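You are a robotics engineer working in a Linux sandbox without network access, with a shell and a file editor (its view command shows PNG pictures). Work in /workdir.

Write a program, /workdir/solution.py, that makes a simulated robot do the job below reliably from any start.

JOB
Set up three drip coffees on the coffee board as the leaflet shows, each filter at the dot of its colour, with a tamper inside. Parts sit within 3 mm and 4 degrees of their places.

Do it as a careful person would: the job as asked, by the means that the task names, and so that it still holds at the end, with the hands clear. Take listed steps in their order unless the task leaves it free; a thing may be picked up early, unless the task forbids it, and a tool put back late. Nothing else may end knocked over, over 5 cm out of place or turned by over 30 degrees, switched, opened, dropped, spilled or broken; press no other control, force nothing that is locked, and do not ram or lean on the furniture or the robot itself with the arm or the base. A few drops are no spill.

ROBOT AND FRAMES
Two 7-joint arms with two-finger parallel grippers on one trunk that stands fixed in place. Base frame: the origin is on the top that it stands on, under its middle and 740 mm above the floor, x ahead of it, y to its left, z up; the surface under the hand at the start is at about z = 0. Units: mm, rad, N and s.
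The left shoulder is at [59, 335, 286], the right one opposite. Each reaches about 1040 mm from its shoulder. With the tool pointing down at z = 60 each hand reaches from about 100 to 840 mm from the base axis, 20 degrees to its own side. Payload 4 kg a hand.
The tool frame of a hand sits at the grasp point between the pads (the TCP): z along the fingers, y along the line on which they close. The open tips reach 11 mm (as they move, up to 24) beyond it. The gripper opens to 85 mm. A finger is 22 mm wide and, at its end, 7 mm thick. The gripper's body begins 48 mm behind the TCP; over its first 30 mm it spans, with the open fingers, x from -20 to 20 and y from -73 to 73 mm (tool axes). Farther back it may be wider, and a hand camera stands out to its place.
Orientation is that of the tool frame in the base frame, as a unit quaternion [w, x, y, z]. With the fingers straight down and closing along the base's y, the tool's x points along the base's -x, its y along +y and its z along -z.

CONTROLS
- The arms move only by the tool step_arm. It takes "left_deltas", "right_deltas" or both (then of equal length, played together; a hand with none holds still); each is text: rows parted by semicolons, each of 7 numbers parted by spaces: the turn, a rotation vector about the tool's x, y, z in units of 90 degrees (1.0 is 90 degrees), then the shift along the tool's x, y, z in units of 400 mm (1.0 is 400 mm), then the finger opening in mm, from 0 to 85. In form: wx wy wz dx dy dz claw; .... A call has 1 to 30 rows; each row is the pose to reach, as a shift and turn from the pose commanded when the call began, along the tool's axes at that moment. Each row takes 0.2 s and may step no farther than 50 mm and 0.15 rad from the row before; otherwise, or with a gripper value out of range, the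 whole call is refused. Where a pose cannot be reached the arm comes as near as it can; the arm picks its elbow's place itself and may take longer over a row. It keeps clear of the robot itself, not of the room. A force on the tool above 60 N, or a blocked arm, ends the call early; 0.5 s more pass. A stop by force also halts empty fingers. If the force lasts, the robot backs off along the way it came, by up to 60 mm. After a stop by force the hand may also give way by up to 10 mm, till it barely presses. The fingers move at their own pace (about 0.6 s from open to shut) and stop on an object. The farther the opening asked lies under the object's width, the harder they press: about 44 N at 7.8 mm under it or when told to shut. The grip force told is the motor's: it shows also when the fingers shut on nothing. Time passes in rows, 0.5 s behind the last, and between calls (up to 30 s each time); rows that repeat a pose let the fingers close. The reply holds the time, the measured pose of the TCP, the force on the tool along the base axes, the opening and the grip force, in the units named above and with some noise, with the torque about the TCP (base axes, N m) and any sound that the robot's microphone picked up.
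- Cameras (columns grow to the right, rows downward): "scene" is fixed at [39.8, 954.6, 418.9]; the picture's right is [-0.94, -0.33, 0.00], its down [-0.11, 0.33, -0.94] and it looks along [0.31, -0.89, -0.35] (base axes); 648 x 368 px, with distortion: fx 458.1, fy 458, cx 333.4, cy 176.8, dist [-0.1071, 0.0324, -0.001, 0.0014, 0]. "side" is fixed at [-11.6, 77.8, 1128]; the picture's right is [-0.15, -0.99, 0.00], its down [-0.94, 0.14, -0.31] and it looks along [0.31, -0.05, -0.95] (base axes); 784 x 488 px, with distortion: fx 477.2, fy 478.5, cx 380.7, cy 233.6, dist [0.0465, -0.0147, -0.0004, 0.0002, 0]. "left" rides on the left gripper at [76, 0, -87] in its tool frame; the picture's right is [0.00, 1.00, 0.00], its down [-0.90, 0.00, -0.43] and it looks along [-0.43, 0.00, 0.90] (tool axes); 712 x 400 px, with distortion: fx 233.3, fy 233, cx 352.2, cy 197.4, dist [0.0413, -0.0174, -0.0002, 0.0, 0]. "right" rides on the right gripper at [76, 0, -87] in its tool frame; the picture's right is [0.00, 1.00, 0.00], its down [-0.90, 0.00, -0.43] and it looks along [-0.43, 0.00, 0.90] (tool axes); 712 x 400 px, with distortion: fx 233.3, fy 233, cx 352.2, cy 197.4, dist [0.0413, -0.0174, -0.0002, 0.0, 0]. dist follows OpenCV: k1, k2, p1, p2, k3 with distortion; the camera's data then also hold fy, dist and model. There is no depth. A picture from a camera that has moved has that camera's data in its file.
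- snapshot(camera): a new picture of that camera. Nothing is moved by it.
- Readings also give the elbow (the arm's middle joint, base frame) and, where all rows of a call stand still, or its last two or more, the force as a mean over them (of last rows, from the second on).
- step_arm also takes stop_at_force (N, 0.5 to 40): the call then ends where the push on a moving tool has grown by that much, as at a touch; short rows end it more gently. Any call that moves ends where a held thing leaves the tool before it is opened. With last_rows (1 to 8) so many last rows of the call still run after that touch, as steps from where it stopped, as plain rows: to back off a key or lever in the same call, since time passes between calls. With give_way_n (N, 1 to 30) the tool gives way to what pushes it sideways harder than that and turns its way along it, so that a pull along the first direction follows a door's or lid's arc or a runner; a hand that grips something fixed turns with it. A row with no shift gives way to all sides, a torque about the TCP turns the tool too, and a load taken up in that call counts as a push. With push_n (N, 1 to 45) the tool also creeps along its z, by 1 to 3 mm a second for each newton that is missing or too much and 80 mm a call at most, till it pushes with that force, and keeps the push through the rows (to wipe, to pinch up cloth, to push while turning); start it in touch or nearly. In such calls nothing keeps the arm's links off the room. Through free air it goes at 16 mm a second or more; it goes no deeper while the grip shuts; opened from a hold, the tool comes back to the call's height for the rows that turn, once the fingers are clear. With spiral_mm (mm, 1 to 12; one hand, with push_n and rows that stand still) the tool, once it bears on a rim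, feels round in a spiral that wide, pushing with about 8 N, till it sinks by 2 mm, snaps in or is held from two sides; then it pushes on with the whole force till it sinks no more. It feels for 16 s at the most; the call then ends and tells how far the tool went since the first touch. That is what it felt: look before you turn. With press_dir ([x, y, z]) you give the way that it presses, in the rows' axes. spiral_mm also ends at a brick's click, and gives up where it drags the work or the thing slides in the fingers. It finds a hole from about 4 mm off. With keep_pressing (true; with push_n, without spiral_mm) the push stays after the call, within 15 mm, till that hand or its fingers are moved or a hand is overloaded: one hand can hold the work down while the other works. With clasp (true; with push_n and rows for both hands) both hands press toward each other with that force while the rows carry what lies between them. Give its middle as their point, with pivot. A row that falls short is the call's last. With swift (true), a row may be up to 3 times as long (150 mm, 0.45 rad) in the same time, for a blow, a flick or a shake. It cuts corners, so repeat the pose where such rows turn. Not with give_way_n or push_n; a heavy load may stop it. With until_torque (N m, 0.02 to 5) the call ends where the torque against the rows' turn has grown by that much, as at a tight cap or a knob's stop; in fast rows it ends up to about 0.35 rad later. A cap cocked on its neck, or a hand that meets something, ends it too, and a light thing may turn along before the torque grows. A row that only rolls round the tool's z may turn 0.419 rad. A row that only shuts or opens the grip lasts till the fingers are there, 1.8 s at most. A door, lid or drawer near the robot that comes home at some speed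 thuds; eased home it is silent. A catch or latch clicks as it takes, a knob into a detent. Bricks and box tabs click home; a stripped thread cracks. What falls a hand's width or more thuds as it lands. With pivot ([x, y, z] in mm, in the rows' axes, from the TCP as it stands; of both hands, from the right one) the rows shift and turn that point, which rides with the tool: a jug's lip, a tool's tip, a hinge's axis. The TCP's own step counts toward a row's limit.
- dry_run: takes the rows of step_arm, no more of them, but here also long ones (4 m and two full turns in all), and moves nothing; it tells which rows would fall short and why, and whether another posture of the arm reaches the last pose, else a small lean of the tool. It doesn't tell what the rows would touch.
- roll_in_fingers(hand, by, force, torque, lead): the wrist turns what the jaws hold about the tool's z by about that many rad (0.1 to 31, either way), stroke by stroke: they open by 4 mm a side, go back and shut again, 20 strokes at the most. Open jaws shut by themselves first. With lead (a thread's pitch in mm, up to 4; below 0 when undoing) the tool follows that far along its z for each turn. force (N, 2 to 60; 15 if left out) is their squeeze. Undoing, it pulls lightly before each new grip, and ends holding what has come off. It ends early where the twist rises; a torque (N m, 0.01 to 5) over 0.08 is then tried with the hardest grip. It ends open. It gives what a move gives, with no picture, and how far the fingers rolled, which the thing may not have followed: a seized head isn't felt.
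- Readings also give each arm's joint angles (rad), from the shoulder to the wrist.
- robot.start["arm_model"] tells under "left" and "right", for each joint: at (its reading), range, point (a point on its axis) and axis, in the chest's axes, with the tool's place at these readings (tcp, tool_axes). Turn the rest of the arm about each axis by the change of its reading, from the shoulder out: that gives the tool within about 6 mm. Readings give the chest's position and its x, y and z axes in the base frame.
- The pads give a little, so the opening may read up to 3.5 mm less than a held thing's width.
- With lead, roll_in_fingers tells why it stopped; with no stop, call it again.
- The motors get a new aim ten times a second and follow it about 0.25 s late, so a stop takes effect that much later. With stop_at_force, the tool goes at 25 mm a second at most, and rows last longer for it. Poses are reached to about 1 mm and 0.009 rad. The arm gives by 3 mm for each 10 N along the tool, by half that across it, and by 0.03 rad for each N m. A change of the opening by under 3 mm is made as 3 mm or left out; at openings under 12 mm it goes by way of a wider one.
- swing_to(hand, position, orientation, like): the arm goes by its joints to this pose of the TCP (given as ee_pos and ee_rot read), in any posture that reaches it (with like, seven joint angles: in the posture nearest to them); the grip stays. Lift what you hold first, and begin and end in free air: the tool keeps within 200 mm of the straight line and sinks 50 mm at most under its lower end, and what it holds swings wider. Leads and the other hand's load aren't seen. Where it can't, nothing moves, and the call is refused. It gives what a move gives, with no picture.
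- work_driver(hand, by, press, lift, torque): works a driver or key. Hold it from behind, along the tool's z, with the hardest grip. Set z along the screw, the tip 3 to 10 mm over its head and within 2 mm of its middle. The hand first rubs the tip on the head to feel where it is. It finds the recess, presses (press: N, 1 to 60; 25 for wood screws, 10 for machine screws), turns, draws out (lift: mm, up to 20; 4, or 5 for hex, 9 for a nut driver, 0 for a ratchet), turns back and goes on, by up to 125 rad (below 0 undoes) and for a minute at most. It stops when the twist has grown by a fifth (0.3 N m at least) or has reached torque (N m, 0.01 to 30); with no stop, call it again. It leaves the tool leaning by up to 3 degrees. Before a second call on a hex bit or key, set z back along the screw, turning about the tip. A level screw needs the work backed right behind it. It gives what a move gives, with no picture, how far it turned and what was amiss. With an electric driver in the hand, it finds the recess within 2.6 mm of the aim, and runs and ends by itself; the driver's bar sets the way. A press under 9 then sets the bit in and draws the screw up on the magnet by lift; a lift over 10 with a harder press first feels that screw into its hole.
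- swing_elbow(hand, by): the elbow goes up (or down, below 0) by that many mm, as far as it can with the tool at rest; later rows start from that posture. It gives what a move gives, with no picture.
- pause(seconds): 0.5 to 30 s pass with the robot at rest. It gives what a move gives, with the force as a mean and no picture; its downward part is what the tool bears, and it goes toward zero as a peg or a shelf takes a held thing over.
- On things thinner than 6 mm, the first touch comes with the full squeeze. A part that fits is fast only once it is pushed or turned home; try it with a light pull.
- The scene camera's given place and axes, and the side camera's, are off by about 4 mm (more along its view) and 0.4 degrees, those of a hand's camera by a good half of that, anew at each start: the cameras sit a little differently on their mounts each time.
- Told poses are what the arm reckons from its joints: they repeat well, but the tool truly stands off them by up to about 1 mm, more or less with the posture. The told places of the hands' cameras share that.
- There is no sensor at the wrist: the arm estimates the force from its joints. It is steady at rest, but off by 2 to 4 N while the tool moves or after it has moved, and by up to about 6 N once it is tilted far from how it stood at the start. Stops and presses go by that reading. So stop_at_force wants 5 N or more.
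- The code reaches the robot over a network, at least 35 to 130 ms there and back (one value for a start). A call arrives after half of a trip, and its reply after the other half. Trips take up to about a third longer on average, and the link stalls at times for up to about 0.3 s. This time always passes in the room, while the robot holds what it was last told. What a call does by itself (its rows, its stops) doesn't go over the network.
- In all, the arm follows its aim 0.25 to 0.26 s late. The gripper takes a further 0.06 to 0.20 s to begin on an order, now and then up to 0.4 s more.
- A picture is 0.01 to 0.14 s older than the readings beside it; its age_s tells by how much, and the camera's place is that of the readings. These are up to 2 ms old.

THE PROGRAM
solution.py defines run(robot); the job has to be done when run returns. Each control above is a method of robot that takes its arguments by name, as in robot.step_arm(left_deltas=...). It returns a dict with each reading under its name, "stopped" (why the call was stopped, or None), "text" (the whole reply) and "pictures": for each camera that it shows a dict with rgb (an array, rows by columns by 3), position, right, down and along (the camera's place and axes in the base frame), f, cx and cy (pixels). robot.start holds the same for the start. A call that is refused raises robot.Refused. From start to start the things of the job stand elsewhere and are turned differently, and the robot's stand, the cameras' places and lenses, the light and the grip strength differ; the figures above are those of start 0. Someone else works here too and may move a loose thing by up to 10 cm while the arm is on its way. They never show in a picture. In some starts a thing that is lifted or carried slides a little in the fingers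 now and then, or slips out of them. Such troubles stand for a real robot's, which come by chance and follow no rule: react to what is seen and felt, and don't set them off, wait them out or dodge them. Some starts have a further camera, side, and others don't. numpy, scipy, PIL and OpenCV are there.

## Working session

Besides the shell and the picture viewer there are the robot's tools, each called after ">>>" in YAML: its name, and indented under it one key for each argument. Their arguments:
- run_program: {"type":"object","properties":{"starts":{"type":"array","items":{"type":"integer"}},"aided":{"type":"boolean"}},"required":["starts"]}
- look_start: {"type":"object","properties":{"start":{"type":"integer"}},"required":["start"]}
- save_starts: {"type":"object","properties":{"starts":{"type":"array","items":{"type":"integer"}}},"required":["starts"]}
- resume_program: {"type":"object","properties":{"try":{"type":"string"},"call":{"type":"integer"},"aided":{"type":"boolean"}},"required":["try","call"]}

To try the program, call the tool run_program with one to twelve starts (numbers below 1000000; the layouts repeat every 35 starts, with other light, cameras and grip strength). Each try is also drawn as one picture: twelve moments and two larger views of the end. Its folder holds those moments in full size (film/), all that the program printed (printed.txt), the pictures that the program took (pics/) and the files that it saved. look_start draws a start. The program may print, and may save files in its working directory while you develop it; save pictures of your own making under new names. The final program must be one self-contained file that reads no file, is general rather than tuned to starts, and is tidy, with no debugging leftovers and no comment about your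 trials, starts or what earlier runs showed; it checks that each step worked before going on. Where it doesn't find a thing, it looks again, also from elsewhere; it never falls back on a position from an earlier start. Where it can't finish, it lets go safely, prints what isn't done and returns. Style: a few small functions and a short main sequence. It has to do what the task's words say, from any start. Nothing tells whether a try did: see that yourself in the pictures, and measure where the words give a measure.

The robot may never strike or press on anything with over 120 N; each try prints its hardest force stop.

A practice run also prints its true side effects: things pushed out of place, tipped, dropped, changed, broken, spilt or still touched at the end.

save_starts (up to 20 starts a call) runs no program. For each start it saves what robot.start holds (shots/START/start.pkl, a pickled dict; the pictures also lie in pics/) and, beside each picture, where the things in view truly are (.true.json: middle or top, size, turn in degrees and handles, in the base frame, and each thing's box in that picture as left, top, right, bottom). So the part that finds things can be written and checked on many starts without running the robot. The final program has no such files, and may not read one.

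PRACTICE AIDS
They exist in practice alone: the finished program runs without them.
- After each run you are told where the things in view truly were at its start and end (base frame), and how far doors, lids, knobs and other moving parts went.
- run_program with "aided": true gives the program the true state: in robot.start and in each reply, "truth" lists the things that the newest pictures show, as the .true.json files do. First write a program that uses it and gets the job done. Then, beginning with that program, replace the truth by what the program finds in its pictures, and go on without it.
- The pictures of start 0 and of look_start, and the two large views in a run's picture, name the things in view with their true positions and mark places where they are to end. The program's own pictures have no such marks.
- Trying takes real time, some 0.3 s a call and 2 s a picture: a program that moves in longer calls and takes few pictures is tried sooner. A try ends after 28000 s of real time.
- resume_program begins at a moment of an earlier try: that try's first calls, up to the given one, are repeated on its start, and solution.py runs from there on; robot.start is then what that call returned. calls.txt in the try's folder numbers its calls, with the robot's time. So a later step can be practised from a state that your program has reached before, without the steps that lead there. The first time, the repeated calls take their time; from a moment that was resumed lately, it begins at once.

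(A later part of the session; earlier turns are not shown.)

```bash
cd /workdir; sed -n 1,420p solution.py
```

```text
"""Sets up three drip coffees on the coffee board, in the order of the leaflet.

Lengths are in mm and angles in rad, in the base frame unless said otherwise.
A part's place is its foot: the middle of its underside.
"""
from collections import Counter
from dataclasses import dataclass, field, replace
from functools import cached_property, partial
from itertools import chain, permutations, product
from operator import itemgetter

import cv2
import numpy as np
from scipy.optimize import least_squares
from scipy.spatial.distance import cdist
from scipy.spatial.transform import Rotation


@dataclass(frozen=True)
class Kind:
    radius: float
    height: float
    seat: float = 0      # height of its foot in the finished stack
    width: float = 0     # its width where it is gripped
    grip: float = 0      # height of that spot over its foot
    tips: float = 0      # how far down the finger tips may go
    opening: float = 0   # finger opening on the way to it
    plunge: float = 0    # how deep it goes into the part below
    max_tilt: float = 0  # greatest lean of the hand when it is set in


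KINDS = {
    'glass': Kind(29, 82, 16, 57, 76, 56, 80, 8, 0.65),
    'plate': Kind(39, 16, 92, 77.5, 13, 3, 85, 6, 0.65),
    'cup': Kind(28, 60, 96, 56, 50, 36, 78, 4, 0.65),
    'tamper': Kind(24.5, 35, 118, 13, 30, 23, 26, 38, 0.3),
    'lid': Kind(30, 28, 150, 15, 23, 15, 38, 6, 0.65),
    'tin': Kind(43, 100),
}
LYING = {  # as it lies on its side: the lean of its axis and the height of its foot
    'glass': (np.radians(86), 23.5),
    'cup': (np.radians(88), 28.0),
}
STEPS = ('glass', 'plate', 'cup', 'tamper', 'lid')
GOES_INTO = {'plate': 'glass', 'cup': 'plate', 'tamper': 'cup', 'lid': 'cup'}
COLOURS = ('red', 'blue', 'gold')
COLOURED = ('plate', 'cup', 'lid')
KNOBBED = ('tamper', 'lid')

BOARD_SIZE = np.array([120.0, 336.0, 24.0])
RECESS_PITCH, RECESS_X, DOT_X, DOT_RADIUS = 108.0, 6.0, -43.0, 9.0
LEAFLET_SIZE, LEAFLET_LEAN = np.array([193.0, 420.0, 305.0]), np.radians(30)

UP = np.array([0.0, 0.0, 1.0])
LEVEL = np.array([1.0, 1.0, 0.0])
DOWN = np.diag([-1.0, 1.0, -1.0])


class Trouble(Exception):
    """A step did not work; the message says why."""


class Missing(Trouble):
    """A part cannot be had, so trying again is of no use."""


class Stuck(Trouble):
    """An arm did not get where it was sent."""


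class Dropped(Trouble):
    """A part slipped out of the fingers."""

    def __init__(self, part):
        super().__init__(f'the {part} slipped out of the fingers')
        self.part = part


@dataclass(eq=False)
class Part:
    kind: str
    colour: str | None
    foot: np.ndarray
    axis: np.ndarray = field(default_factory=UP.copy)
    score: float = 0.0
    lying: bool = False  # it has fallen over and has not been stood up since

    def __str__(self):
        return f'{self.colour or ""} {self.kind}'.strip()

    @property
    def look(self):
        return 'lying ' * self.lying + self.kind

    @property
    def holds(self):
        """The distances from its foot at which it can be gripped."""
        kind = KINDS[self.kind]
        return (kind.height - 30, 18, kind.height - 14) if self.lying else (kind.grip,)

    @property
    def width(self):
        return 53 if self.lying else KINDS[self.kind].width

    @property
    def middle(self):
        return (self.foot + self.top) / 2

    @property
    def opening(self):
        return 68 if self.lying else KINDS[self.kind].opening

    @property
    def heading(self):
        return np.arctan2(self.axis[1], self.axis[0])

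    @property
    def top(self):
        return self.foot + KINDS[self.kind].height * self.axis

    def is_like(self, other):
        return (self.kind, self.colour) == (other.kind, other.colour)

    def stood(self, spot):
        return Part(self.kind, self.colour, spot)

    def laid(self, spot, heading):
        """This part on its side, with its middle over the spot and its mouth toward the heading."""
        lean, height = LYING[self.kind]
        axis = turn(UP, heading) @ [np.sin(lean), 0, np.cos(lean)]
        return Part(self.kind, self.colour, spot + UP * height - axis * LEVEL * KINDS[self.kind].height / 2, axis, lying=True)

    def hull(self):
        rim = circle(KINDS[self.kind].radius + 3) @ axes_along(self.axis).T
        return np.vstack([self.foot + rim, self.top + rim])

    def box(self):
        kind = KINDS[self.kind]
        return self.middle, axes_along(self.axis), np.array([kind.radius, kind.radius, kind.height / 2])


def turn(axis, angle):
    return Rotation.from_rotvec(np.multiply.outer(angle, axis)).as_matrix()


def axes_along(axis):
    """A frame whose z is the axis."""
    return Rotation.align_vectors([axis], [UP])[0].as_matrix()


def apart(a, b):
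    return float(np.hypot(a[0] - b[0], a[1] - b[1]))


def circle(radius, z=0.0, count=48):
    a = np.linspace(0, 2 * np.pi, count, endpoint=False)
    return np.stack([radius * np.cos(a), radius * np.sin(a), np.full(count, float(z))], 1)


def ramp(value, low, high):
    return np.clip((value - low) / (high - low), 0, 1)


@dataclass
class Board:
    middle: np.ndarray
    yaw: float
    order: tuple

    def point(self, colour, x, z):
        y = (1 - self.order.index(colour)) * RECESS_PITCH
        return self.middle + turn(UP, self.yaw) @ [x, y, z]

    def dot(self, colour):
        return self.point(colour, DOT_X, BOARD_SIZE[2])

    def seat(self, kind, colour, offset=0):
        """The part as it is to sit at the dot of this colour."""
        return Part(kind, colour if kind in COLOURED else None, self.point(colour, RECESS_X, KINDS[kind].seat) + offset)

    def box(self):
        return self.middle + UP * BOARD_SIZE / 2, turn(UP, self.yaw), BOARD_SIZE / 2

    def covers(self, spots):
        return (abs((spots - self.middle) @ turn(UP, self.yaw))[:, :2] < BOARD_SIZE[:2] / 2).all(1)


@dataclass
class Leaflet:
    front: np.ndarray  # the middle of its lower edge
    yaw: float

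    @property
    def axes(self):
        return turn(UP, self.yaw) @ turn([0, 1, 0], LEAFLET_LEAN)

    def face(self):
        y, z = np.mgrid[-0.5:0.5:15j, 0:1:15j].reshape(2, -1)
        return self.front + np.c_[0 * y, y, z] * LEAFLET_SIZE @ self.axes.T

    def boxes(self):
        """The leaflet, and the wall that it may stand against."""
        wall = np.array([self.front[0] + LEAFLET_SIZE[0] + 110, 0, 0])
        return [(self.front + self.axes @ (LEAFLET_SIZE * [0.5, 0, 0.5]), self.axes, LEAFLET_SIZE / 2 + 3),
                (wall, np.eye(3), np.array([100, 2000, 2000]))]


# ---------------------------------------------------------------- pictures

HUES = {'red': (356, 15), 'blue': (220, 28), 'gold': (46, 16), 'wood': (24, 12)}
MARKS = ('dark', 'line', 'milk', 'edge')
BLANK = (np.nan,) * 4


def tints(rgb):
    """How red, blue, gold and wooden each pixel is, from 0 to 1."""
    hue, saturation, value = cv2.split(cv2.cvtColor(np.nan_to_num(rgb), cv2.COLOR_RGB2HSV))
    vivid = ramp(saturation, 0.2, 0.4) * ramp(saturation * value, 0.03, 0.08) + 0 * rgb[..., 0]
    return np.dstack([vivid * ramp(abs((hue - middle + 180) % 360 - 180), span + 2, span - 4)
                      for middle, span in HUES.values()])


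def marks(rgb):
    """How far each pixel is dark, on a dark line, milky and on an edge, from 0 to 1."""
    grey = np.nan_to_num(rgb.mean(2), nan=1)
    line = 1 - grey / cv2.morphologyEx(grey + 0.02, cv2.MORPH_CLOSE, np.ones((9, 9)))
    milk = ramp(rgb[..., :2].mean(2) - rgb[..., 2], 0.02, 0.07) * ramp(rgb[..., 2], 0.45, 0.6)
    edge = cv2.blur(np.hypot(*np.gradient(cv2.GaussianBlur(grey, (0, 0), 0.8))), (3, 3))
    layers = ramp(rgb.max(2), 0.65, 0.45), ramp(line, 0.05, 0.15), milk, ramp(edge, 0.005, 0.012)
    return np.dstack(layers) + 0 * rgb[..., :1]


def gripper_solids(width):
    """The corners of the gripper's pads, links and palm, in the tool frame."""
    tip, pad = tip_reach(width), width / 2
    pads = list(product((-12, 12), (pad - 1, pad + 10), (tip + 1, tip - 42)))
    links = [*product((-20, 20), (pad + 5, pad + 22), [tip - 40]), *product((-20, 20), (5, 76), [-66])]
    palm = [*product((-21, 21), (-30, 30), [-50]), (30, -40, -80), (30, 40, -80)]
    return [np.multiply(solid, [1, side, 1]) for solid in (pads, links) for side in (1, -1)] + [np.array(palm)]


def table_grid(step):
    x, y = np.mgrid[0:760:step, -760:760:step].reshape(2, -1)
    return np.c_[x, y, np.zeros(len(x))]


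def sample(image, pixels):
    return cv2.remap(image, np.float32(pixels), None, cv2.INTER_LINEAR, borderValue=BLANK)


class Shot:
    """A hand camera's picture: undistorted, with the table as white and the gripper blanked out."""

    def __init__(self, picture, arm):
        self.told = np.array(picture['position']), np.array([picture[k] for k in ('right', 'down', 'along')]).T
        self.lens = np.array([[picture['f'], 0, picture['cx']], [0, picture['fy'], picture['cy']], [0, 0, 1]])
        self.remount(arm.mount)
        size = picture['rgb'].shape[1::-1]
        pixels, _ = cv2.initUndistortRectifyMap(self.lens, np.array(picture['dist']), None, self.lens, size, cv2.CV_32FC2)
        rgb = sample(np.float32(picture['rgb']), pixels)
        for solid in gripper_solids(arm.width):
            self.blank(rgb, arm.at + solid @ arm.axes.T)
        table = self.pick(rgb, table_grid(12))
        table = table[np.isfinite(table[:, 0])]
        white = np.median(table[table.min(1) >= np.percentile(table.min(1), 60)], 0)
        self.rgb = cv2.GaussianBlur(rgb / white, (3, 3), 0.6)
        self.tints, self.marks = tints(self.rgb), marks(self.rgb)

    def remount(self, mount):
        """Corrects the told place of the camera by a shift and a turn along its own axes."""
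        at, axes = self.told
        self.at = at + axes @ mount[:3]
        self.matrix = self.lens @ (axes @ Rotation.from_rotvec(mount[3:]).as_matrix()).T

    def project(self, points):
        rays = (points - self.at) @ self.matrix.T
        return rays[..., :2] / np.maximum(rays[..., 2:], 1)

    def on_plane(self, pixels, z):
        rays = np.c_[pixels, np.ones(len(pixels))] @ np.linalg.inv(self.matrix).T
        return self.at + rays * (z - self.at[2]) / np.minimum(rays[:, 2:], -0.1)

    def pick(self, image, points):
        return sample(image, self.project(points)[None])[0]

    def blank(self, image, corners):
        """Blanks out what a convex solid hides."""
        corners = corners[(corners - self.at) @ self.matrix[2] > 10]
        if len(corners):
            cv2.fillConvexPoly(image, cv2.convexHull(np.int32(self.project(corners))), BLANK)


# ---------------------------------------------------------------- finding things

STEP, LINE, INNER = 'step', 'dark line', 'step from dull to vivid'
NEAR, FAR = 'step on the near side', 'step on the far side'
EDGES = {  # radius, height and form of the edges that a part shows, its rim first
    'glass': [(27.75, 81, LINE), (23.25, 25, STEP), (24.2, 2, NEAR)],
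    'plate': [(38.6, 16, STEP), (22.25, 8, FAR), (37, 6, NEAR)],
    'cup': [(26.1, 59.5, INNER), (28.1, 59.5, STEP), (27.7, 4.5, NEAR)],
    'tamper': [(24.4, 2.5, FAR), (5.75, 35, STEP), (24.5, 0, NEAR)],
    'lid': [(29.9, 7.3, FAR), (7.5, 26, STEP), (29.9, 6, NEAR)],
    'tin': [(42.5, 100, STEP), (42.5, 0, NEAR)],
    'lying glass': [((22.6, 23.25), (9, 24), STEP), (23.25, 25, STEP), (22.6, 8, STEP), (23.5, 0, STEP),
                    ((25.3, 28.5), (30, 80), STEP), (27.75, 81, LINE)],
    'lying cup': [((26.5, 28), (14, 58), STEP), (28.1, 59.5, STEP), (26.1, 59.5, STEP), (27.2, 12, NEAR), (27.7, 4.5, NEAR)],
}
RIM_CONTRAST = {'glass': 0.15, 'plate': 0.12, 'cup': 0.08, 'tamper': 0.025, 'lid': 0.12, 'tin': 0.03,
                'lying glass': 0.06, 'lying cup': 0.12}
MOUNT_PLAY = np.array([2, 2, 3, 0.005, 0.005, 0.005])


def edge_strength(rgb, loops, form=STEP, shift=0):
    """How clearly closed loops of pixels, widened by the shift, run along an edge, point by point."""
    def read(step):
        return sample(rgb, loops + shift * out + step)

    def change(step):
        difference = read(step) - read(-step)
        return np.sqrt(np.einsum('...i,...i', difference, difference))
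    along = np.roll(loops, -1, 1) - np.roll(loops, 1, 1)
    along /= np.hypot(along[..., :1], along[..., 1:]) + 1e-6
    out = along[..., ::-1] * np.float32([-1, 1])
    if form == LINE:
        inner, middle, outer = (read(k * out).sum(2) for k in (-2.7, 0, 2.7))
        return np.maximum(np.minimum(inner, outer) - middle, 0)
    strength = np.maximum(change(out) - change(along), 0)
    return strength * ramp(np.ptp(read(out), 2) - np.ptp(read(-out), 2), -0.03, 0.03) if form == INNER else strength


class Rings:
    """Reads a picture along circles round the axes of many trial parts at once."""

    def __init__(self, shot, feet, frames=np.eye(3), count=48):
        self.shot, self.out = shot, circle(1, 0, count)
        self.eye = np.float32((shot.at - feet)[:, None] @ frames)
        self.matrix = np.float32(np.swapaxes(shot.matrix @ frames, -1, -2))

    def pixels(self, points):
        rays = (np.float32(points) - self.eye) @ self.matrix
        return rays[..., :2] / np.maximum(rays[..., 2:], 1)

    def ring(self, radius, z):
        """The pixels of a circle; given two radii and heights, of the flanks of the cone between them."""
        if np.isscalar(z):
            return self.pixels(self.out * radius + UP * z)
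        side, share = np.cross(UP, self.eye), np.arcsin(self.out[:, 1:2]) / np.pi + 0.5
        side = side / np.linalg.norm(side, axis=2, keepdims=True) * np.sign(self.out[:, :1])
        return self.pixels(side * np.interp(share, (0, 1), radius) + UP * np.interp(share, (0, 1), z))

    def mean(self, image, radius, z):
        """The mean over the part of the circle that is in view, if that is most of it."""
        values = sample(image, self.ring(radius, z))
        seen = np.isfinite(values[..., 0]).sum(1, keepdims=True)
        return np.nansum(values, 1) / np.where(seen > 0.55 * len(self.out), seen, np.nan)

    def edge(self, radius, z, form=STEP, shift=0):
        return edge_strength(self.shot.rgb, self.ring(radius, z), form, shift)

    def outline(self, kind):
        """How well the trial parts' edges lie on those of the picture."""
        total = 0
        for radius, z, form in EDGES[kind]:
            facing = (self.eye @ self.out.T)[:, 0] > np.mean(radius)
            merit = np.sqrt(self.edge(radius, z, form) + 0.01) - 0.15
            total += np.nansum(merit * {NEAR: facing, FAR: ~facing}.get(form, 1), 1)
        return total / len(self.out)

    def roundness(self, kind, edge=0):
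        """The share of the trial parts' rims, as far as they are in view, that lies on an edge."""
        strength = np.fmax.reduce([self.edge(*EDGES[kind][edge], shift) for shift in (-1, 0, 1)])
        seen = np.maximum(np.isfinite(strength).sum(1), len(self.out) / 3)
        return np.nansum(ramp(strength / RIM_CONTRAST[kind], 0.3, 1), 1) / seen

    def likeness(self, kind):
        """How much the trial parts look like this kind, from 0 to 1, for each of its colours."""
        def tint(radius, z):
            return self.mean(self.shot.tints, radius, z)[:, :3]

        def plain(radius, z):
            return 1 - self.mean(self.shot.tints, radius, z).sum(1, keepdims=True).clip(0, 1)

        def mark(name, radius, z):
            return self.mean(self.shot.marks, radius, z)[:, [MARKS.index(name)]]
        cues = {
            'glass': lambda: (mark('line', 27.75, 81), 1 - mark('line', 20, 81), 1 - mark('dark', 18, 81) / 2,
                              ramp(mark('milk', 15, 25), 0, 0.6)),
            'plate': lambda: (tint(35, 15), tint(24, 9), 1 - tint(45, 15), ramp(mark('edge', 39, 16), 0.3, 0.9)),
            'cup': lambda: (mark('dark', 21, 60), mark('dark', 10, 60), ramp(tint(26.5, 60), 0, 0.5),
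                            plain(35, 60) ** 0.5, 1 - mark('dark', 33, 60) / 2, ramp(mark('edge', 28, 60), 0.3, 0.9)),
            'tamper': lambda: (mark('edge', 24, 3), ramp(mark('edge', 12, 3), 0, 0.5), ramp(mark('edge', 39, 0), 1, 0.4),
                               plain(18, 3), 1 - mark('milk', 15, 3), 1 - mark('dark', 18, 3), 1 - mark('dark', 36, 0)),
            'lid': lambda: (ramp(tint(25, 8), 0.3, 0.8), ramp(tint(16, 10), 0.2, 0.6), 1 - tint(36, 7), plain(3, 27),
                            ramp(mark('edge', 30, 7), 0.3, 0.9)),
            'tin': lambda: (mark('edge', 42, 100), plain(34, 100), 1 - mark('edge', 30, 100), 1 - mark('edge', 15, 100),
                            ramp(1 - plain(42, 50), 0, 0.2)),
        }[kind]()
        return np.nan_to_num(np.prod(np.broadcast_arrays(*cues), 0))


def best_fit(score, spread):
    """The offset that scores best, found by ever narrower random trials."""
    random = np.random.default_rng(0)
    trials = random.uniform(-1, 1, (600 * np.count_nonzero(spread), len(spread)))
    trials = trials * abs(trials) * spread
    for _ in range(7):
        best = trials[np.argsort(score(trials))[-20:]]
        trials = np.vstack([best, best.mean(0) + random.normal(size=(250, 20)) @ (best - best.mean(0)) / 3])
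    return best.mean(0)


def measure(shots, part, spread, yaw=0.0, stiffness=0.0):
    """The part with its edges fitted to the pictures; its score is the roundness of the clearer main edge.

    spread bounds the shifts ahead, sideways and up, the lean ahead and the turn; stiffness holds each back."""
    def poses(offsets):
        spin = Rotation.from_rotvec(offsets[:, 3:] @ level.T[1:]).as_matrix()
        return pivot + spin @ (part.foot - pivot) + offsets[:, :3] @ level.T, spin @ axes_along(part.axis)

    def score(offsets):
```

>>> run_program:
  starts: [1015,1016,1017,1018,1019,1020,1021,1022,1023,1024,1025,1026]

```text
start 1015: the program ran to its end; ended at 557 s after 373 calls; force stops 0; side effects: none; picture: runs/033_start1015/film.png
truly, at the start (base frame, mm): small coffee glass middle [206.0, 243.0, 41.0], turned -156.0 degrees; red drip plate middle [378.0, 434.0, 8.0], turned 30.0 degrees; red filter cup middle [486.0, -100.0, 30.0], turned 115.0 degrees; coffee tamper middle [300.0, -306.0, 18.0], turned 35.0 degrees; red filter lid middle [365.0, -145.0, 14.0], turned -10.0 degrees; small coffee glass middle [459.0, 195.0, 41.0], turned 144.0 degrees; blue drip plate middle [501.0, 484.0, 8.0], turned -78.0 degrees; blue filter cup middle [255.0, -156.0, 30.0], turned 155.0 degrees; coffee tamper middle [396.0, -307.0, 18.0], turned -157.0 degrees; blue filter lid middle [647.0, -153.0, 14.0], turned -169.0 degrees; small coffee glass middle [488.0, 80.0, 41.0], turned -146.0 degrees; gold drip plate middle [207.0, 380.0, 8.0], turned 68.0 degrees; gold filter cup middle [95.0, -70.0, 30.0], turned 4.0 degrees; coffee tamper middle [482.0, -403.0, 18.0], turned -96.0 degrees; gold filter lid middle [253.0, -453.0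, 14.0], turned 7.0 degrees; coffee board middle [338.0, 100.0, 12.0], turned -90.0 degrees
truly, at the end (base frame, mm): small coffee glass middle [345.0, -7.0, 57.0], turned -168.0 degrees; red drip plate middle [345.0, 209.0, 100.0], turned 20.0 degrees; red filter cup middle [345.0, 209.0, 126.0], turned 148.0 degrees; coffee tamper middle [345.0, 209.0, 136.0], turned 47.0 degrees; red filter lid middle [345.0, 208.0, 164.0], turned 21.0 degrees; small coffee glass middle [345.0, 209.0, 57.0], turned 154.0 degrees; blue drip plate middle [345.0, 101.0, 100.0], turned -92.0 degrees; blue filter cup middle [344.0, 101.0, 126.0], turned -176.0 degrees; coffee tamper middle [345.0, 100.0, 136.0], turned -104.0 degrees; blue filter lid middle [344.0, 100.0, 164.0], turned -99.0 degrees; small coffee glass middle [344.0, 100.0, 57.0], turned -110.0 degrees; gold drip plate middle [344.0, -8.0, 100.0], turned -45.0 degrees; gold filter cup middle [344.0, -8.0, 126.0], turned 106.0 degrees; coffee tamper middle [345.0, -8.0, 136.0], turned -38.0 degrees; gold filter lid middle [344.0, -8.0, 164.0], turned 87.0 degrees
All three coffees are set up.

start 1016: the program ran to its end; ended at 584 s after 384 calls; force stops 0; side effects: none; picture: runs/033_start1016/film.png
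truly, at the start (base frame, mm): small coffee glass middle [460.0, 402.0, 41.0], turned -88.0 degrees; red drip plate middle [391.0, 524.0, 8.0], turned 124.0 degrees; red filter cup middle [593.0, -248.0, 30.0], turned -4.0 degrees; coffee tamper middle [249.0, -270.0, 18.0], turned 153.0 degrees; red filter lid middle [156.0, 87.0, 14.0], turned -75.0 degrees; small coffee glass middle [132.0, 220.0, 41.0], turned -55.0 degrees; blue drip plate middle [475.0, 290.0, 8.0], turned 46.0 degrees; blue filter cup middle [455.0, 51.0, 30.0], turned -50.0 degrees; coffee tamper middle [408.0, -99.0, 18.0], turned -21.0 degrees; blue filter lid middle [533.0, -72.0, 14.0], turned -173.0 degrees; small coffee glass middle [509.0, 511.0, 41.0], turned -136.0 degrees; gold drip plate middle [231.0, 552.0, 8.0], turned -177.0 degrees; gold filter cup middle [299.0, -358.0, 30.0], turned -152.0 degrees; coffee tamper middle [445.0, -215.0, 18.0], turned 0.0 degrees; gold filter lid middle [304.0, -135.0, 14.0], turned 73.0 degrees; leaflet middle [650.0, 228.0, 133.0], turned -92.0 degrees
truly, at the end (base frame, mm): small coffee glass middle [344.0, 308.0, 57.0], turned -103.0 degrees; red drip plate middle [345.0, 307.0, 100.0], turned 104.0 degrees; red filter cup middle [344.0, 308.0, 126.0], turned 53.0 degrees; coffee tamper middle [344.0, 93.0, 136.0], turned -169.0 degrees; red filter lid middle [343.0, 307.0, 164.0], turned -11.0 degrees; small coffee glass middle [345.0, 201.0, 57.0], turned -128.0 degrees; blue drip plate middle [345.0, 200.0, 100.0], turned 43.0 degrees; blue filter cup middle [343.0, 201.0, 126.0], turned -18.0 degrees; coffee tamper middle [345.0, 308.0, 136.0], turned 26.0 degrees; blue filter lid middle [344.0, 201.0, 164.0], turned -139.0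 degrees; small coffee glass middle [345.0, 92.0, 57.0], turned -153.0 degrees; gold drip plate middle [344.0, 92.0, 100.0], turned 136.0 degrees; gold filter cup middle [344.0, 92.0, 126.0], turned -75.0 degrees; coffee tamper middle [343.0, 201.0, 136.0], turned 45.0 degrees; gold filter lid middle [343.0, 93.0, 164.0], turned 90.0 degrees
All three coffees are set up.

start 1017: the program ran to its end; ended at 637 s after 406 calls; force stops 0; side effects: none; picture: runs/033_start1017/film.png
truly, at the start (base frame, mm): small coffee glass middle [140.0, 185.0, 41.0], turned -12.0 degrees; red drip plate middle [331.0, 330.0, 8.0], turned -7.0 degrees; red filter cup middle [493.0, -59.0, 30.0], turned -63.0 degrees; coffee tamper middle [167.0, -414.0, 18.0], turned -158.0 degrees; red filter lid middle [317.0, -241.0, 14.0], turned 160.0 degrees; small coffee glass middle [449.0, 300.0, 41.0], turned 66.0 degrees; blue drip plate middle [446.0, 417.0, 8.0], turned 105.0 degrees; blue filter cup middle [316.0, -413.0, 30.0], turned -75.0 degrees; coffee tamper middle [456.0, -554.0, 18.0], turned -73.0 degrees; blue filter lid middle [574.0, -352.0, 14.0], turned 152.0 degrees; small coffee glass middle [468.0, 134.0, 41.0], turned -99.0 degrees; gold drip plate middle [174.0, 348.0, 8.0], turned -19.0 degrees; gold filter cup middle [226.0, -14.0, 30.0], turned -169.0 degrees; coffee tamper middle [403.0, -437.0, 18.0], turned -98.0 degrees; gold filter lid middle [130.0, -92.0, 14.0], turned -70.0 degrees; coffee board middle [338.0, 0.0, 12.0], turned -90.0 degrees
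truly, at the end (base frame, mm): small coffee glass middle [344.0, 0.0, 57.0], turned -44.0 degrees; red drip plate middle [345.0, 108.0, 100.0], turned -61.0 degrees; red filter cup middle [344.0, 108.0, 126.0], turned -38.0 degrees; coffee tamper middle [344.0, 2.0, 136.0], turned 79.0 degrees; red filter lid middle [344.0, 108.0, 164.0], turned -132.0 degrees; small coffee glass middle [344.0, -109.0, 57.0], turned -2.0 degrees; blue drip plate middle [343.0, 0.0, 100.0], turned 28.0 degrees; blue filter cup middle [344.0, 1.0, 126.0], turned 7.0 degrees; coffee tamper middle [344.0, -109.0, 136.0], turned -6.0 degrees; blue filter lid middle [344.0, 0.0, 164.0], turned -156.0 degrees; small coffee glass middle [344.0, 109.0, 57.0], turned -111.0 degrees; gold drip plate middle [342.0, -108.0, 100.0], turned -160.0 degrees; gold filter cup middle [344.0, -108.0, 126.0], turned -177.0 degrees; coffee tamper middle [345.0, 107.0, 136.0], turned -24.0 degrees; gold filter lid middle [344.0, -109.0, 164.0], turned -87.0 degrees
the tamper slipped out of the fingers; trying again
All three coffees are set up.

start 1018: the program ran to its end; ended at 756 s after 453 calls; force stops 0; side effects: none; picture: runs/033_start1018/film.png
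truly, at the start (base frame, mm): small coffee glass middle [370.0, 311.0, 41.0], turned -109.0 degrees; red drip plate middle [187.0, 347.0, 8.0], turned -133.0 degrees; red filter cup middle [423.0, -520.0, 30.0], turned 140.0 degrees; coffee tamper middle [271.0, -369.0, 18.0], turned -114.0 degrees; red filter lid middle [594.0, -412.0, 14.0], turned -122.0 degrees; small coffee glass middle [466.0, 447.0, 41.0], turned -81.0 degrees; blue drip plate middle [514.0, 318.0, 8.0], turned -65.0 degrees; blue filter cup middle [156.0, 9.0, 30.0], turned 128.0 degrees; coffee tamper middle [443.0, -416.0, 18.0], turned -41.0 degrees; blue filter lid middle [308.0, -278.0, 14.0], turned 107.0 degrees; small coffee glass middle [153.0, 179.0, 41.0], turned -15.0 degrees; gold drip plate middle [468.0, 148.0, 8.0], turned -141.0 degrees; gold filter cup middle [217.0, -258.0, 30.0], turned 163.0 degrees; coffee tamper middle [520.0, -256.0, 18.0], turned -92.0 degrees; gold filter lid middle [247.0, -465.0, 14.0], turned -162.0 degrees; leaflet middle [654.0, 19.0, 133.0], turned -88.0 degrees
truly, at the end (base frame, mm): small coffee glass middle [345.0, -1.0, 57.0], turned -169.0 degrees; red drip plate middle [344.0, 108.0, 100.0], turned 122.0 degrees; red filter cup middle [344.0, 108.0, 126.0], turned -142.0 degrees; coffee tamper middle [345.0, 0.0, 136.0], turned -56.0 degrees; red filter lid middle [344.0, 108.0, 164.0], turned -55.0 degrees; small coffee glass middle [344.0, -108.0, 57.0], turned -167.0 degrees; blue drip plate middle [345.0, 1.0, 100.0], turned -112.0 degrees; blue filter cup middle [344.0, 0.0, 126.0], turned 122.0 degrees; coffee tamper middle [345.0, -108.0, 136.0], turned 10.0 degrees; blue filter lid middle [345.0, 0.0, 164.0], turned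 144.0 degrees; small coffee glass middle [345.0, 108.0, 57.0], turned -38.0 degrees; gold drip plate middle [343.0, -108.0, 100.0], turned 21.0 degrees; gold filter cup middle [345.0, -108.0, 126.0], turned 176.0 degrees; coffee tamper middle [345.0, 108.0, 136.0], turned -44.0 degrees; gold filter lid middle [346.0, -108.0, 164.0], turned -88.0 degrees
the gold cup slipped out of the fingers; trying again
All three coffees are set up.

start 1019: the program ran to its end; ended at 610 s after 384 calls; force stops 0; side effects: none; picture: runs/033_start1019/film.png
truly, at the start (base frame, mm): small coffee glass middle [422.0, 17.0, 41.0], turned 5.0 degrees; red drip plate middle [354.0, 216.0, 8.0], turned 169.0 degrees; red filter cup middle [311.0, -495.0, 30.0], turned 78.0 degrees; coffee tamper middle [166.0, -232.0, 18.0], turned -7.0 degrees; red filter lid middle [108.0, -83.0, 14.0], turned -93.0 degrees; small coffee glass middle [92.0, 118.0, 41.0], turned -53.0 degrees; blue drip plate middle [581.0, 221.0, 8.0], turned -96.0 degrees; blue filter cup middle [424.0, -222.0, 30.0], turned 19.0 degrees; coffee tamper middle [227.0, -322.0, 18.0], turned 73.0 degrees; blue filter lid middle [347.0, -308.0, 14.0], turned -172.0 degrees; small coffee glass middle [424.0, 108.0, 41.0], turned -42.0 degrees; gold drip plate middle [387.0, 393.0, 8.0], turned -71.0 degrees; gold filter cup middle [411.0, -104.0, 30.0], turned -115.0 degrees; coffee tamper middle [427.0, -370.0, 18.0], turned 73.0 degrees; gold filter lid middle [163.0, -531.0, 14.0], turned -111.0 degrees; leaflet middle [592.0, -77.0, 133.0], turned -89.0 degrees
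truly, at the end (base frame, mm): small coffee glass middle [294.0, 58.0, 57.0], turned -78.0 degrees; red drip plate middle [295.0, 58.0, 100.0], turned 125.0 degrees; red filter cup middle [295.0, 58.0, 126.0], turned 170.0 degrees; coffee tamper middle [295.0, 58.0, 136.0], turned 38.0 degrees; red filter lid middle [295.0, 58.0, 164.0], turned -103.0 degrees; small coffee glass middle [294.0, -159.0, 57.0], turned -162.0 degrees; blue drip plate middle [295.0, -51.0, 100.0], turned -174.0 degrees; blue filter cup middle [294.0, -49.0, 126.0], turned 67.0 degrees; coffee tamper middle [294.0, -49.0, 136.0], turned 105.0 degrees; blue filter lid middle [294.0, -50.0, 164.0], turned -126.0 degrees; small coffee glass middle [294.0, -49.0, 57.0], turned -84.0 degrees; gold drip plate middle [293.0, -157.0, 100.0], turned -161.0 degrees; gold filter cup middle [294.0, -157.0, 126.0], turned -173.0 degrees; coffee tamper middle [294.0, -158.0, 136.0], turned 115.0 degrees; gold filter lid middle [294.0, -158.0, 164.0], turned -11.0 degrees
All three coffees are set up.

start 1020: the program ran to its end; ended at 643 s after 400 calls; force stops 0; side effects: none; picture: runs/033_start1020/film.png
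truly, at the start (base frame, mm): small coffee glass middle [203.0, 185.0, 41.0], turned 54.0 degrees; red drip plate middle [225.0, 349.0, 8.0], turned 140.0 degrees; red filter cup middle [459.0, -153.0, 30.0], turned -137.0 degrees; coffee tamper middle [171.0, -409.0, 18.0], turned -139.0 degrees; red filter lid middle [616.0, -363.0, 14.0], turned 68.0 degrees; small coffee glass middle [476.0, 118.0, 41.0], turned 169.0 degrees; blue drip plate middle [544.0, 488.0, 8.0], turned 89.0 degrees; blue filter cup middle [258.0, -147.0, 30.0], turned -139.0 degrees; coffee tamper middle [348.0, -141.0, 18.0], turned -48.0 degrees; blue filter lid middle [59.0, -160.0, 14.0], turned 101.0 degrees; small coffee glass middle [369.0, 326.0, 41.0], turned -106.0 degrees; gold drip plate middle [222.0, 542.0, 8.0], turned 154.0 degrees; gold filter cup middle [454.0, -39.0, 30.0], turned -5.0 degrees; coffee tamper middle [530.0, -273.0, 18.0], turned 139.0 degrees; gold filter lid middle [334.0, -328.0, 14.0], turned 18.0 degrees; coffee board middle [338.0, 100.0, 12.0], turned -90.0 degrees
truly, at the end (base frame, mm): small coffee glass middle [344.0, -8.0, 57.0], turned 35.0 degrees; red drip plate middle [345.0, 208.0, 100.0], turned -115.0 degrees; red filter cup middle [344.0, 208.0, 126.0], turned -88.0 degrees; coffee tamper middle [345.0, -9.0, 136.0], turned 147.0 degrees; red filter lid middle [343.0, 208.0, 164.0], turned 133.0 degrees; small coffee glass middle [344.0, 100.0, 57.0], turned -158.0 degrees; blue drip plate middle [344.0, 99.0, 100.0], turned 92.0 degrees; blue filter cup middle [344.0, 100.0, 126.0], turned -111.0 degrees; coffee tamper middle [344.0, 209.0, 136.0], turned 11.0 degrees; blue filter lid middle [344.0, 101.0, 164.0], turned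 152.0 degrees; small coffee glass middle [344.0, 208.0, 57.0], turned -129.0 degrees; gold drip plate middle [345.0, -9.0, 100.0], turned 37.0 degrees; gold filter cup middle [345.0, -8.0, 126.0], turned 7.0 degrees; coffee tamper middle [344.0, 100.0, 136.0], turned -172.0 degrees; gold filter lid middle [345.0, -7.0, 164.0], turned 66.0 degrees
the red cup is not where it was; trying again
All three coffees are set up.

start 1021: the program ran to its end; ended at 601 s after 400 calls; force stops 0; side effects: none; picture: runs/033_start1021/film.png
truly, at the start (base frame, mm): small coffee glass middle [161.0, 228.0, 41.0], turned 28.0 degrees; red drip plate middle [340.0, 514.0, 8.0], turned -128.0 degrees; red filter cup middle [413.0, -427.0, 30.0], turned 112.0 degrees; coffee tamper middle [189.0, -413.0, 18.0], turned 21.0 degrees; red filter lid middle [53.0, -163.0, 14.0], turned 47.0 degrees; small coffee glass middle [172.0, 350.0, 41.0], turned -19.0 degrees; blue drip plate middle [487.0, 431.0, 8.0], turned 119.0 degrees; blue filter cup middle [169.0, 40.0, 30.0], turned -37.0 degrees; coffee tamper middle [267.0, -272.0, 18.0], turned -114.0 degrees; blue filter lid middle [384.0, -119.0, 14.0], turned 7.0 degrees; small coffee glass middle [444.0, 290.0, 41.0], turned 177.0 degrees; gold drip plate middle [348.0, 337.0, 8.0], turned -107.0 degrees; gold filter cup middle [206.0, -83.0, 30.0], turned -95.0 degrees; coffee tamper middle [671.0, -189.0, 18.0], turned -127.0 degrees; gold filter lid middle [444.0, -268.0, 14.0], turned 15.0 degrees; coffee board middle [338.0, 100.0, 12.0], turned -90.0 degrees
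truly, at the end (base frame, mm): small coffee glass middle [344.0, 100.0, 57.0], turned -42.0 degrees; red drip plate middle [345.0, 209.0, 100.0], turned -155.0 degrees; red filter cup middle [344.0, 208.0, 126.0], turned -171.0 degrees; coffee tamper middle [345.0, -8.0, 136.0], turned -69.0 degrees; red filter lid middle [344.0, 209.0, 164.0], turned 114.0 degrees; small coffee glass middle [345.0, -8.0, 57.0], turned 177.0 degrees; blue drip plate middle [344.0, 100.0, 100.0], turned 111.0 degrees; blue filter cup middle [344.0, 100.0, 126.0], turned -23.0 degrees; coffee tamper middle [344.0, 208.0, 136.0], turned -113.0 degrees; blue filter lid middle [344.0, 101.0, 164.0], turned 150.0 degrees; small coffee glass middle [345.0, 208.0, 57.0], turned 160.0 degrees; gold drip plate middle [346.0, -8.0, 100.0], turned 173.0 degrees; gold filter cup middle [345.0, -8.0, 126.0], turned -91.0 degrees; coffee tamper middle [344.0, 101.0, 136.0], turned -98.0 degrees; gold filter lid middle [345.0, -8.0, 164.0], turned 54.0 degrees
All three coffees are set up.

start 1022: the program ran to its end; ended at 644 s after 419 calls; force stops 0; side effects: none; picture: runs/033_start1022/film.png
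truly, at the start (base frame, mm): small coffee glass middle [198.0, 83.0, 41.0], turned 102.0 degrees; red drip plate middle [497.0, 235.0, 8.0], turned 176.0 degrees; red filter cup middle [462.0, -203.0, 30.0], turned -122.0 degrees; coffee tamper middle [253.0, -520.0, 18.0], turned 68.0 degrees; red filter lid middle [284.0, -334.0, 14.0], turned -11.0 degrees; small coffee glass middle [272.0, 269.0, 41.0], turned 166.0 degrees; blue drip plate middle [428.0, 423.0, 8.0], turned 159.0 degrees; blue filter cup middle [111.0, -113.0, 30.0], turned 46.0 degrees; coffee tamper middle [344.0, -532.0, 18.0], turned 141.0 degrees; blue filter lid middle [500.0, -537.0, 14.0], turned -130.0 degrees; small coffee glass middle [458.0, 120.0, 41.0], turned -17.0 degrees; gold drip plate middle [288.0, 416.0, 8.0], turned 43.0 degrees; gold filter cup middle [333.0, -234.0, 30.0], turned -109.0 degrees; coffee tamper middle [628.0, -334.0, 18.0], turned -155.0 degrees; gold filter lid middle [407.0, -334.0, 14.0], turned 133.0 degrees; leaflet middle [632.0, -50.0, 133.0], turned -89.0 degrees
truly, at the end (base frame, mm): small coffee glass middle [344.0, 0.0, 57.0], turned 98.0 degrees; red drip plate middle [344.0, 108.0, 100.0], turned 150.0 degrees; red filter cup middle [344.0, 108.0, 126.0], turned -83.0 degrees; coffee tamper middle [344.0, -1.0, 136.0], turned 162.0 degrees; red filter lid middle [345.0, 107.0, 164.0], turned 47.0 degrees; small coffee glass middle [344.0, -109.0, 57.0], turned 111.0 degrees; blue drip plate middle [344.0, 0.0, 100.0], turned -10.0 degrees; blue filter cup middle [344.0, 0.0, 126.0], turned 35.0 degrees; coffee tamper middle [345.0, -109.0, 136.0], turned -146.0 degrees; blue filter lid middle [344.0, -1.0, 164.0], turned -56.0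 degrees; small coffee glass middle [344.0, 108.0, 57.0], turned -28.0 degrees; gold drip plate middle [344.0, -107.0, 100.0], turned -49.0 degrees; gold filter cup middle [344.0, -108.0, 126.0], turned -105.0 degrees; coffee tamper middle [345.0, 108.0, 136.0], turned -82.0 degrees; gold filter lid middle [344.0, -109.0, 164.0], turned 172.0 degrees
All three coffees are set up.

start 1023: the program ran to its end; ended at 862 s after 507 calls; force stops 0; side effects: none; picture: runs/033_start1023/film.png
truly, at the start (base frame, mm): small coffee glass middle [106.0, 70.0, 41.0], turned 156.0 degrees; red drip plate middle [478.0, 339.0, 8.0], turned -168.0 degrees; red filter cup middle [173.0, -240.0, 30.0], turned -173.0 degrees; coffee tamper middle [154.0, -597.0, 18.0], turned 55.0 degrees; red filter lid middle [206.0, -430.0, 14.0], turned -18.0 degrees; small coffee glass middle [422.0, 191.0, 41.0], turned -28.0 degrees; blue drip plate middle [321.0, 345.0, 8.0], turned 171.0 degrees; blue filter cup middle [306.0, -365.0, 30.0], turned -62.0 degrees; coffee tamper middle [345.0, -542.0, 18.0], turned 162.0 degrees; blue filter lid middle [488.0, -471.0, 14.0], turned -88.0 degrees; small coffee glass middle [479.0, -166.0, 41.0], turned 48.0 degrees; gold drip plate middle [155.0, 221.0, 8.0], turned -94.0 degrees; gold filter cup middle [196.0, -127.0, 30.0], turned 20.0 degrees; coffee tamper middle [663.0, -494.0, 18.0], turned -25.0 degrees; gold filter lid middle [386.0, -650.0, 14.0], turned -139.0 degrees; coffee board middle [338.0, -100.0, 12.0], turned -90.0 degrees
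truly, at the end (base frame, mm): small coffee glass middle [344.0, -207.0, 57.0], turned 114.0 degrees; red drip plate middle [344.0, 8.0, 100.0], turned 127.0 degrees; red filter cup middle [345.0, 9.0, 126.0], turned -43.0 degrees; coffee tamper middle [345.0, -209.0, 136.0], turned 148.0 degrees; red filter lid middle [345.0, 9.0, 164.0], turned 156.0 degrees; small coffee glass middle [345.0, 9.0, 57.0], turned -52.0 degrees; blue drip plate middle [343.0, -99.0, 100.0], turned 96.0 degrees; blue filter cup middle [345.0, -100.0, 126.0], turned -103.0 degrees; coffee tamper middle [344.0, 9.0, 136.0], turned -111.0 degrees; blue filter lid middle [345.0, -99.0, 164.0], turned -31.0 degrees; small coffee glass middle [345.0, -99.0, 57.0], turned 6.0 degrees; gold drip plate middle [344.0, -206.0, 100.0], turned 118.0 degrees; gold filter cup middle [344.0, -208.0, 126.0], turned 17.0 degrees; coffee tamper middle [345.0, -100.0, 136.0], turned 29.0 degrees; gold filter lid middle [345.0, -208.0, 164.0], turned -71.0 degrees
the glass slipped out of the fingers; trying again
the right arm did not get where it was sent; trying again
the blue cup slipped out of the fingers; trying again
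All three coffees are set up.

start 1024: the program ran to its end; ended at 612 s after 407 calls; force stops 0; side effects: none; picture: runs/033_start1024/film.png
truly, at the start (base frame, mm): small coffee glass middle [142.0, -42.0, 41.0], turned -128.0 degrees; red drip plate middle [352.0, 308.0, 8.0], turned -58.0 degrees; red filter cup middle [478.0, -223.0, 30.0], turned -122.0 degrees; coffee tamper middle [278.0, -411.0, 18.0], turned 168.0 degrees; red filter lid middle [466.0, -313.0, 14.0], turned -5.0 degrees; small coffee glass middle [176.0, 213.0, 41.0], turned 87.0 degrees; blue drip plate middle [527.0, 357.0, 8.0], turned -125.0 degrees; blue filter cup middle [485.0, -124.0, 30.0], turned -91.0 degrees; coffee tamper middle [414.0, -537.0, 18.0], turned 103.0 degrees; blue filter lid middle [518.0, -421.0, 14.0], turned -94.0 degrees; small coffee glass middle [499.0, 143.0, 41.0], turned 167.0 degrees; gold drip plate middle [287.0, 439.0, 8.0], turned 32.0 degrees; gold filter cup middle [209.0, -523.0, 30.0], turned -30.0 degrees; coffee tamper middle [425.0, -451.0, 18.0], turned -59.0 degrees; gold filter lid middle [255.0, -260.0, 14.0], turned 111.0 degrees; coffee board middle [338.0, 0.0, 12.0], turned -90.0 degrees
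truly, at the end (base frame, mm): small coffee glass middle [345.0, 0.0, 57.0], turned -112.0 degrees; red drip plate middle [346.0, 109.0, 100.0], turned -101.0 degrees; red filter cup middle [345.0, 108.0, 126.0], turned -34.0 degrees; coffee tamper middle [345.0, 109.0, 136.0], turned -115.0 degrees; red filter lid middle [345.0, 109.0, 164.0], turned 50.0 degrees; small coffee glass middle [344.0, -108.0, 57.0], turned -27.0 degrees; blue drip plate middle [345.0, 0.0, 100.0], turned 137.0 degrees; blue filter cup middle [344.0, 0.0, 126.0], turned -55.0 degrees; coffee tamper middle [345.0, -108.0, 136.0], turned 176.0 degrees; blue filter lid middle [344.0, 0.0, 164.0], turned -34.0 degrees; small coffee glass middle [345.0, 108.0, 57.0], turned 153.0 degrees; gold drip plate middle [345.0, -108.0, 100.0], turned -61.0 degrees; gold filter cup middle [345.0, -108.0, 126.0], turned 16.0 degrees; coffee tamper middle [344.0, 1.0, 136.0], turned 8.0 degrees; gold filter lid middle [345.0, -108.0, 164.0], turned 129.0 degrees
the blue cup is not where it was; trying again
All three coffees are set up.

start 1025: the program ran to its end; ended at 596 s after 397 calls; force stops 0; side effects: none; picture: runs/033_start1025/film.png
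truly, at the start (base frame, mm): small coffee glass middle [185.0, -39.0, 41.0], turned -89.0 degrees; red drip plate middle [193.0, 79.0, 8.0], turned -155.0 degrees; red filter cup middle [437.0, -235.0, 30.0], turned -142.0 degrees; coffee tamper middle [319.0, -392.0, 18.0], turned 20.0 degrees; red filter lid middle [551.0, -314.0, 14.0], turned -12.0 degrees; small coffee glass middle [458.0, 32.0, 41.0], turned 174.0 degrees; blue drip plate middle [392.0, 411.0, 8.0], turned -37.0 degrees; blue filter cup middle [98.0, -150.0, 30.0], turned 163.0 degrees; coffee tamper middle [415.0, -345.0, 18.0], turned 128.0 degrees; blue filter lid middle [463.0, -79.0, 14.0], turned -73.0 degrees; small coffee glass middle [449.0, 271.0, 41.0], turned 62.0 degrees; gold drip plate middle [299.0, 266.0, 8.0], turned -138.0 degrees; gold filter cup middle [326.0, -269.0, 30.0], turned -93.0 degrees; coffee tamper middle [662.0, -334.0, 18.0], turned -11.0 degrees; gold filter lid middle [157.0, -311.0, 14.0], turned -163.0 degrees; leaflet middle [654.0, -3.0, 133.0], turned -94.0 degrees
truly, at the end (base frame, mm): small coffee glass middle [344.0, 1.0, 57.0], turned -90.0 degrees; red drip plate middle [345.0, 108.0, 100.0], turned -146.0 degrees; red filter cup middle [344.0, 108.0, 126.0], turned -100.0 degrees; coffee tamper middle [344.0, 0.0, 136.0], turned 77.0 degrees; red filter lid middle [344.0, 109.0, 164.0], turned 41.0 degrees; small coffee glass middle [344.0, 107.0, 57.0], turned 173.0 degrees; blue drip plate middle [345.0, 0.0, 100.0], turned -114.0 degrees; blue filter cup middle [345.0, 0.0, 126.0], turned -175.0 degrees; coffee tamper middle [345.0, 109.0, 136.0], turned -168.0 degrees; blue filter lid middle [344.0, 0.0, 164.0], turned 65.0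 degrees; small coffee glass middle [344.0, -108.0, 57.0], turned -1.0 degrees; gold drip plate middle [344.0, -108.0, 100.0], turned 165.0 degrees; gold filter cup middle [344.0, -108.0, 126.0], turned -54.0 degrees; coffee tamper middle [344.0, -108.0, 136.0], turned 27.0 degrees; gold filter lid middle [343.0, -108.0, 164.0], turned 17.0 degrees
the tamper slipped out of the fingers; trying again
All three coffees are set up.

start 1026: the program ran to its end; ended at 606 s after 386 calls; force stops 0; side effects: none; picture: runs/033_start1026/film.png
truly, at the start (base frame, mm): small coffee glass middle [449.0, 425.0, 41.0], turned -79.0 degrees; red drip plate middle [462.0, 233.0, 8.0], turned -16.0 degrees; red filter cup middle [301.0, -178.0, 30.0], turned 146.0 degrees; coffee tamper middle [241.0, -332.0, 18.0], turned -44.0 degrees; red filter lid middle [483.0, 121.0, 14.0], turned -123.0 degrees; small coffee glass middle [133.0, 212.0, 41.0], turned -91.0 degrees; blue drip plate middle [421.0, 530.0, 8.0], turned -82.0 degrees; blue filter cup middle [180.0, -146.0, 30.0], turned -178.0 degrees; coffee tamper middle [494.0, -297.0, 18.0], turned 54.0 degrees; blue filter lid middle [395.0, -296.0, 14.0], turned -66.0 degrees; small coffee glass middle [550.0, 413.0, 41.0], turned -35.0 degrees; gold drip plate middle [185.0, 365.0, 8.0], turned 26.0 degrees; gold filter cup middle [569.0, -140.0, 30.0], turned -40.0 degrees; coffee tamper middle [544.0, -407.0, 18.0], turned 153.0 degrees; gold filter lid middle [146.0, 14.0, 14.0], turned 23.0 degrees; leaflet middle [659.0, 131.0, 133.0], turned -89.0 degrees
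truly, at the end (base frame, mm): small coffee glass middle [345.0, 101.0, 57.0], turned -72.0 degrees; red drip plate middle [345.0, 208.0, 100.0], turned -130.0 degrees; red filter cup middle [344.0, 208.0, 126.0], turned 177.0 degrees; coffee tamper middle [346.0, 100.0, 136.0], turned -84.0 degrees; red filter lid middle [345.0, 208.0, 164.0], turned -165.0 degrees; small coffee glass middle [344.0, 208.0, 57.0], turned -147.0 degrees; blue drip plate middle [345.0, 99.0, 100.0], turned -105.0 degrees; blue filter cup middle [345.0, 100.0, 126.0], turned -96.0 degrees; coffee tamper middle [344.0, 208.0, 136.0], turned 111.0 degrees; blue filter lid middle [344.0, 100.0, 164.0], turned -15.0 degrees; small coffee glass middle [345.0, -8.0, 57.0], turned -139.0 degrees; gold drip plate middle [345.0, -8.0, 100.0], turned -99.0 degrees; gold filter cup middle [346.0, -8.0, 126.0], turned 77.0 degrees; coffee tamper middle [345.0, -8.0, 136.0], turned -151.0 degrees; gold filter lid middle [345.0, -8.0, 164.0], turned 49.0 degrees
All three coffees are set up.
```

```bash
cd /workdir; cmp solution.py dev/old/solution_032.py && echo same; ls runs | tail -14; ls runs/033_start1023; cat runs/033_start1023/printed.txt
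```

```text
same
032_start1011
032_start1012
033_start1015
033_start1016
033_start1017
033_start1018
033_start1019
033_start1020
033_start1021
033_start1022
033_start1023
033_start1024
033_start1025
033_start1026
calls.txt
film
film.png
pics
printed.txt
solution.py
the glass slipped out of the fingers; trying again
the right arm did not get where it was sent; trying again
the blue cup slipped out of the fingers; trying again
All three coffees are set up.
```

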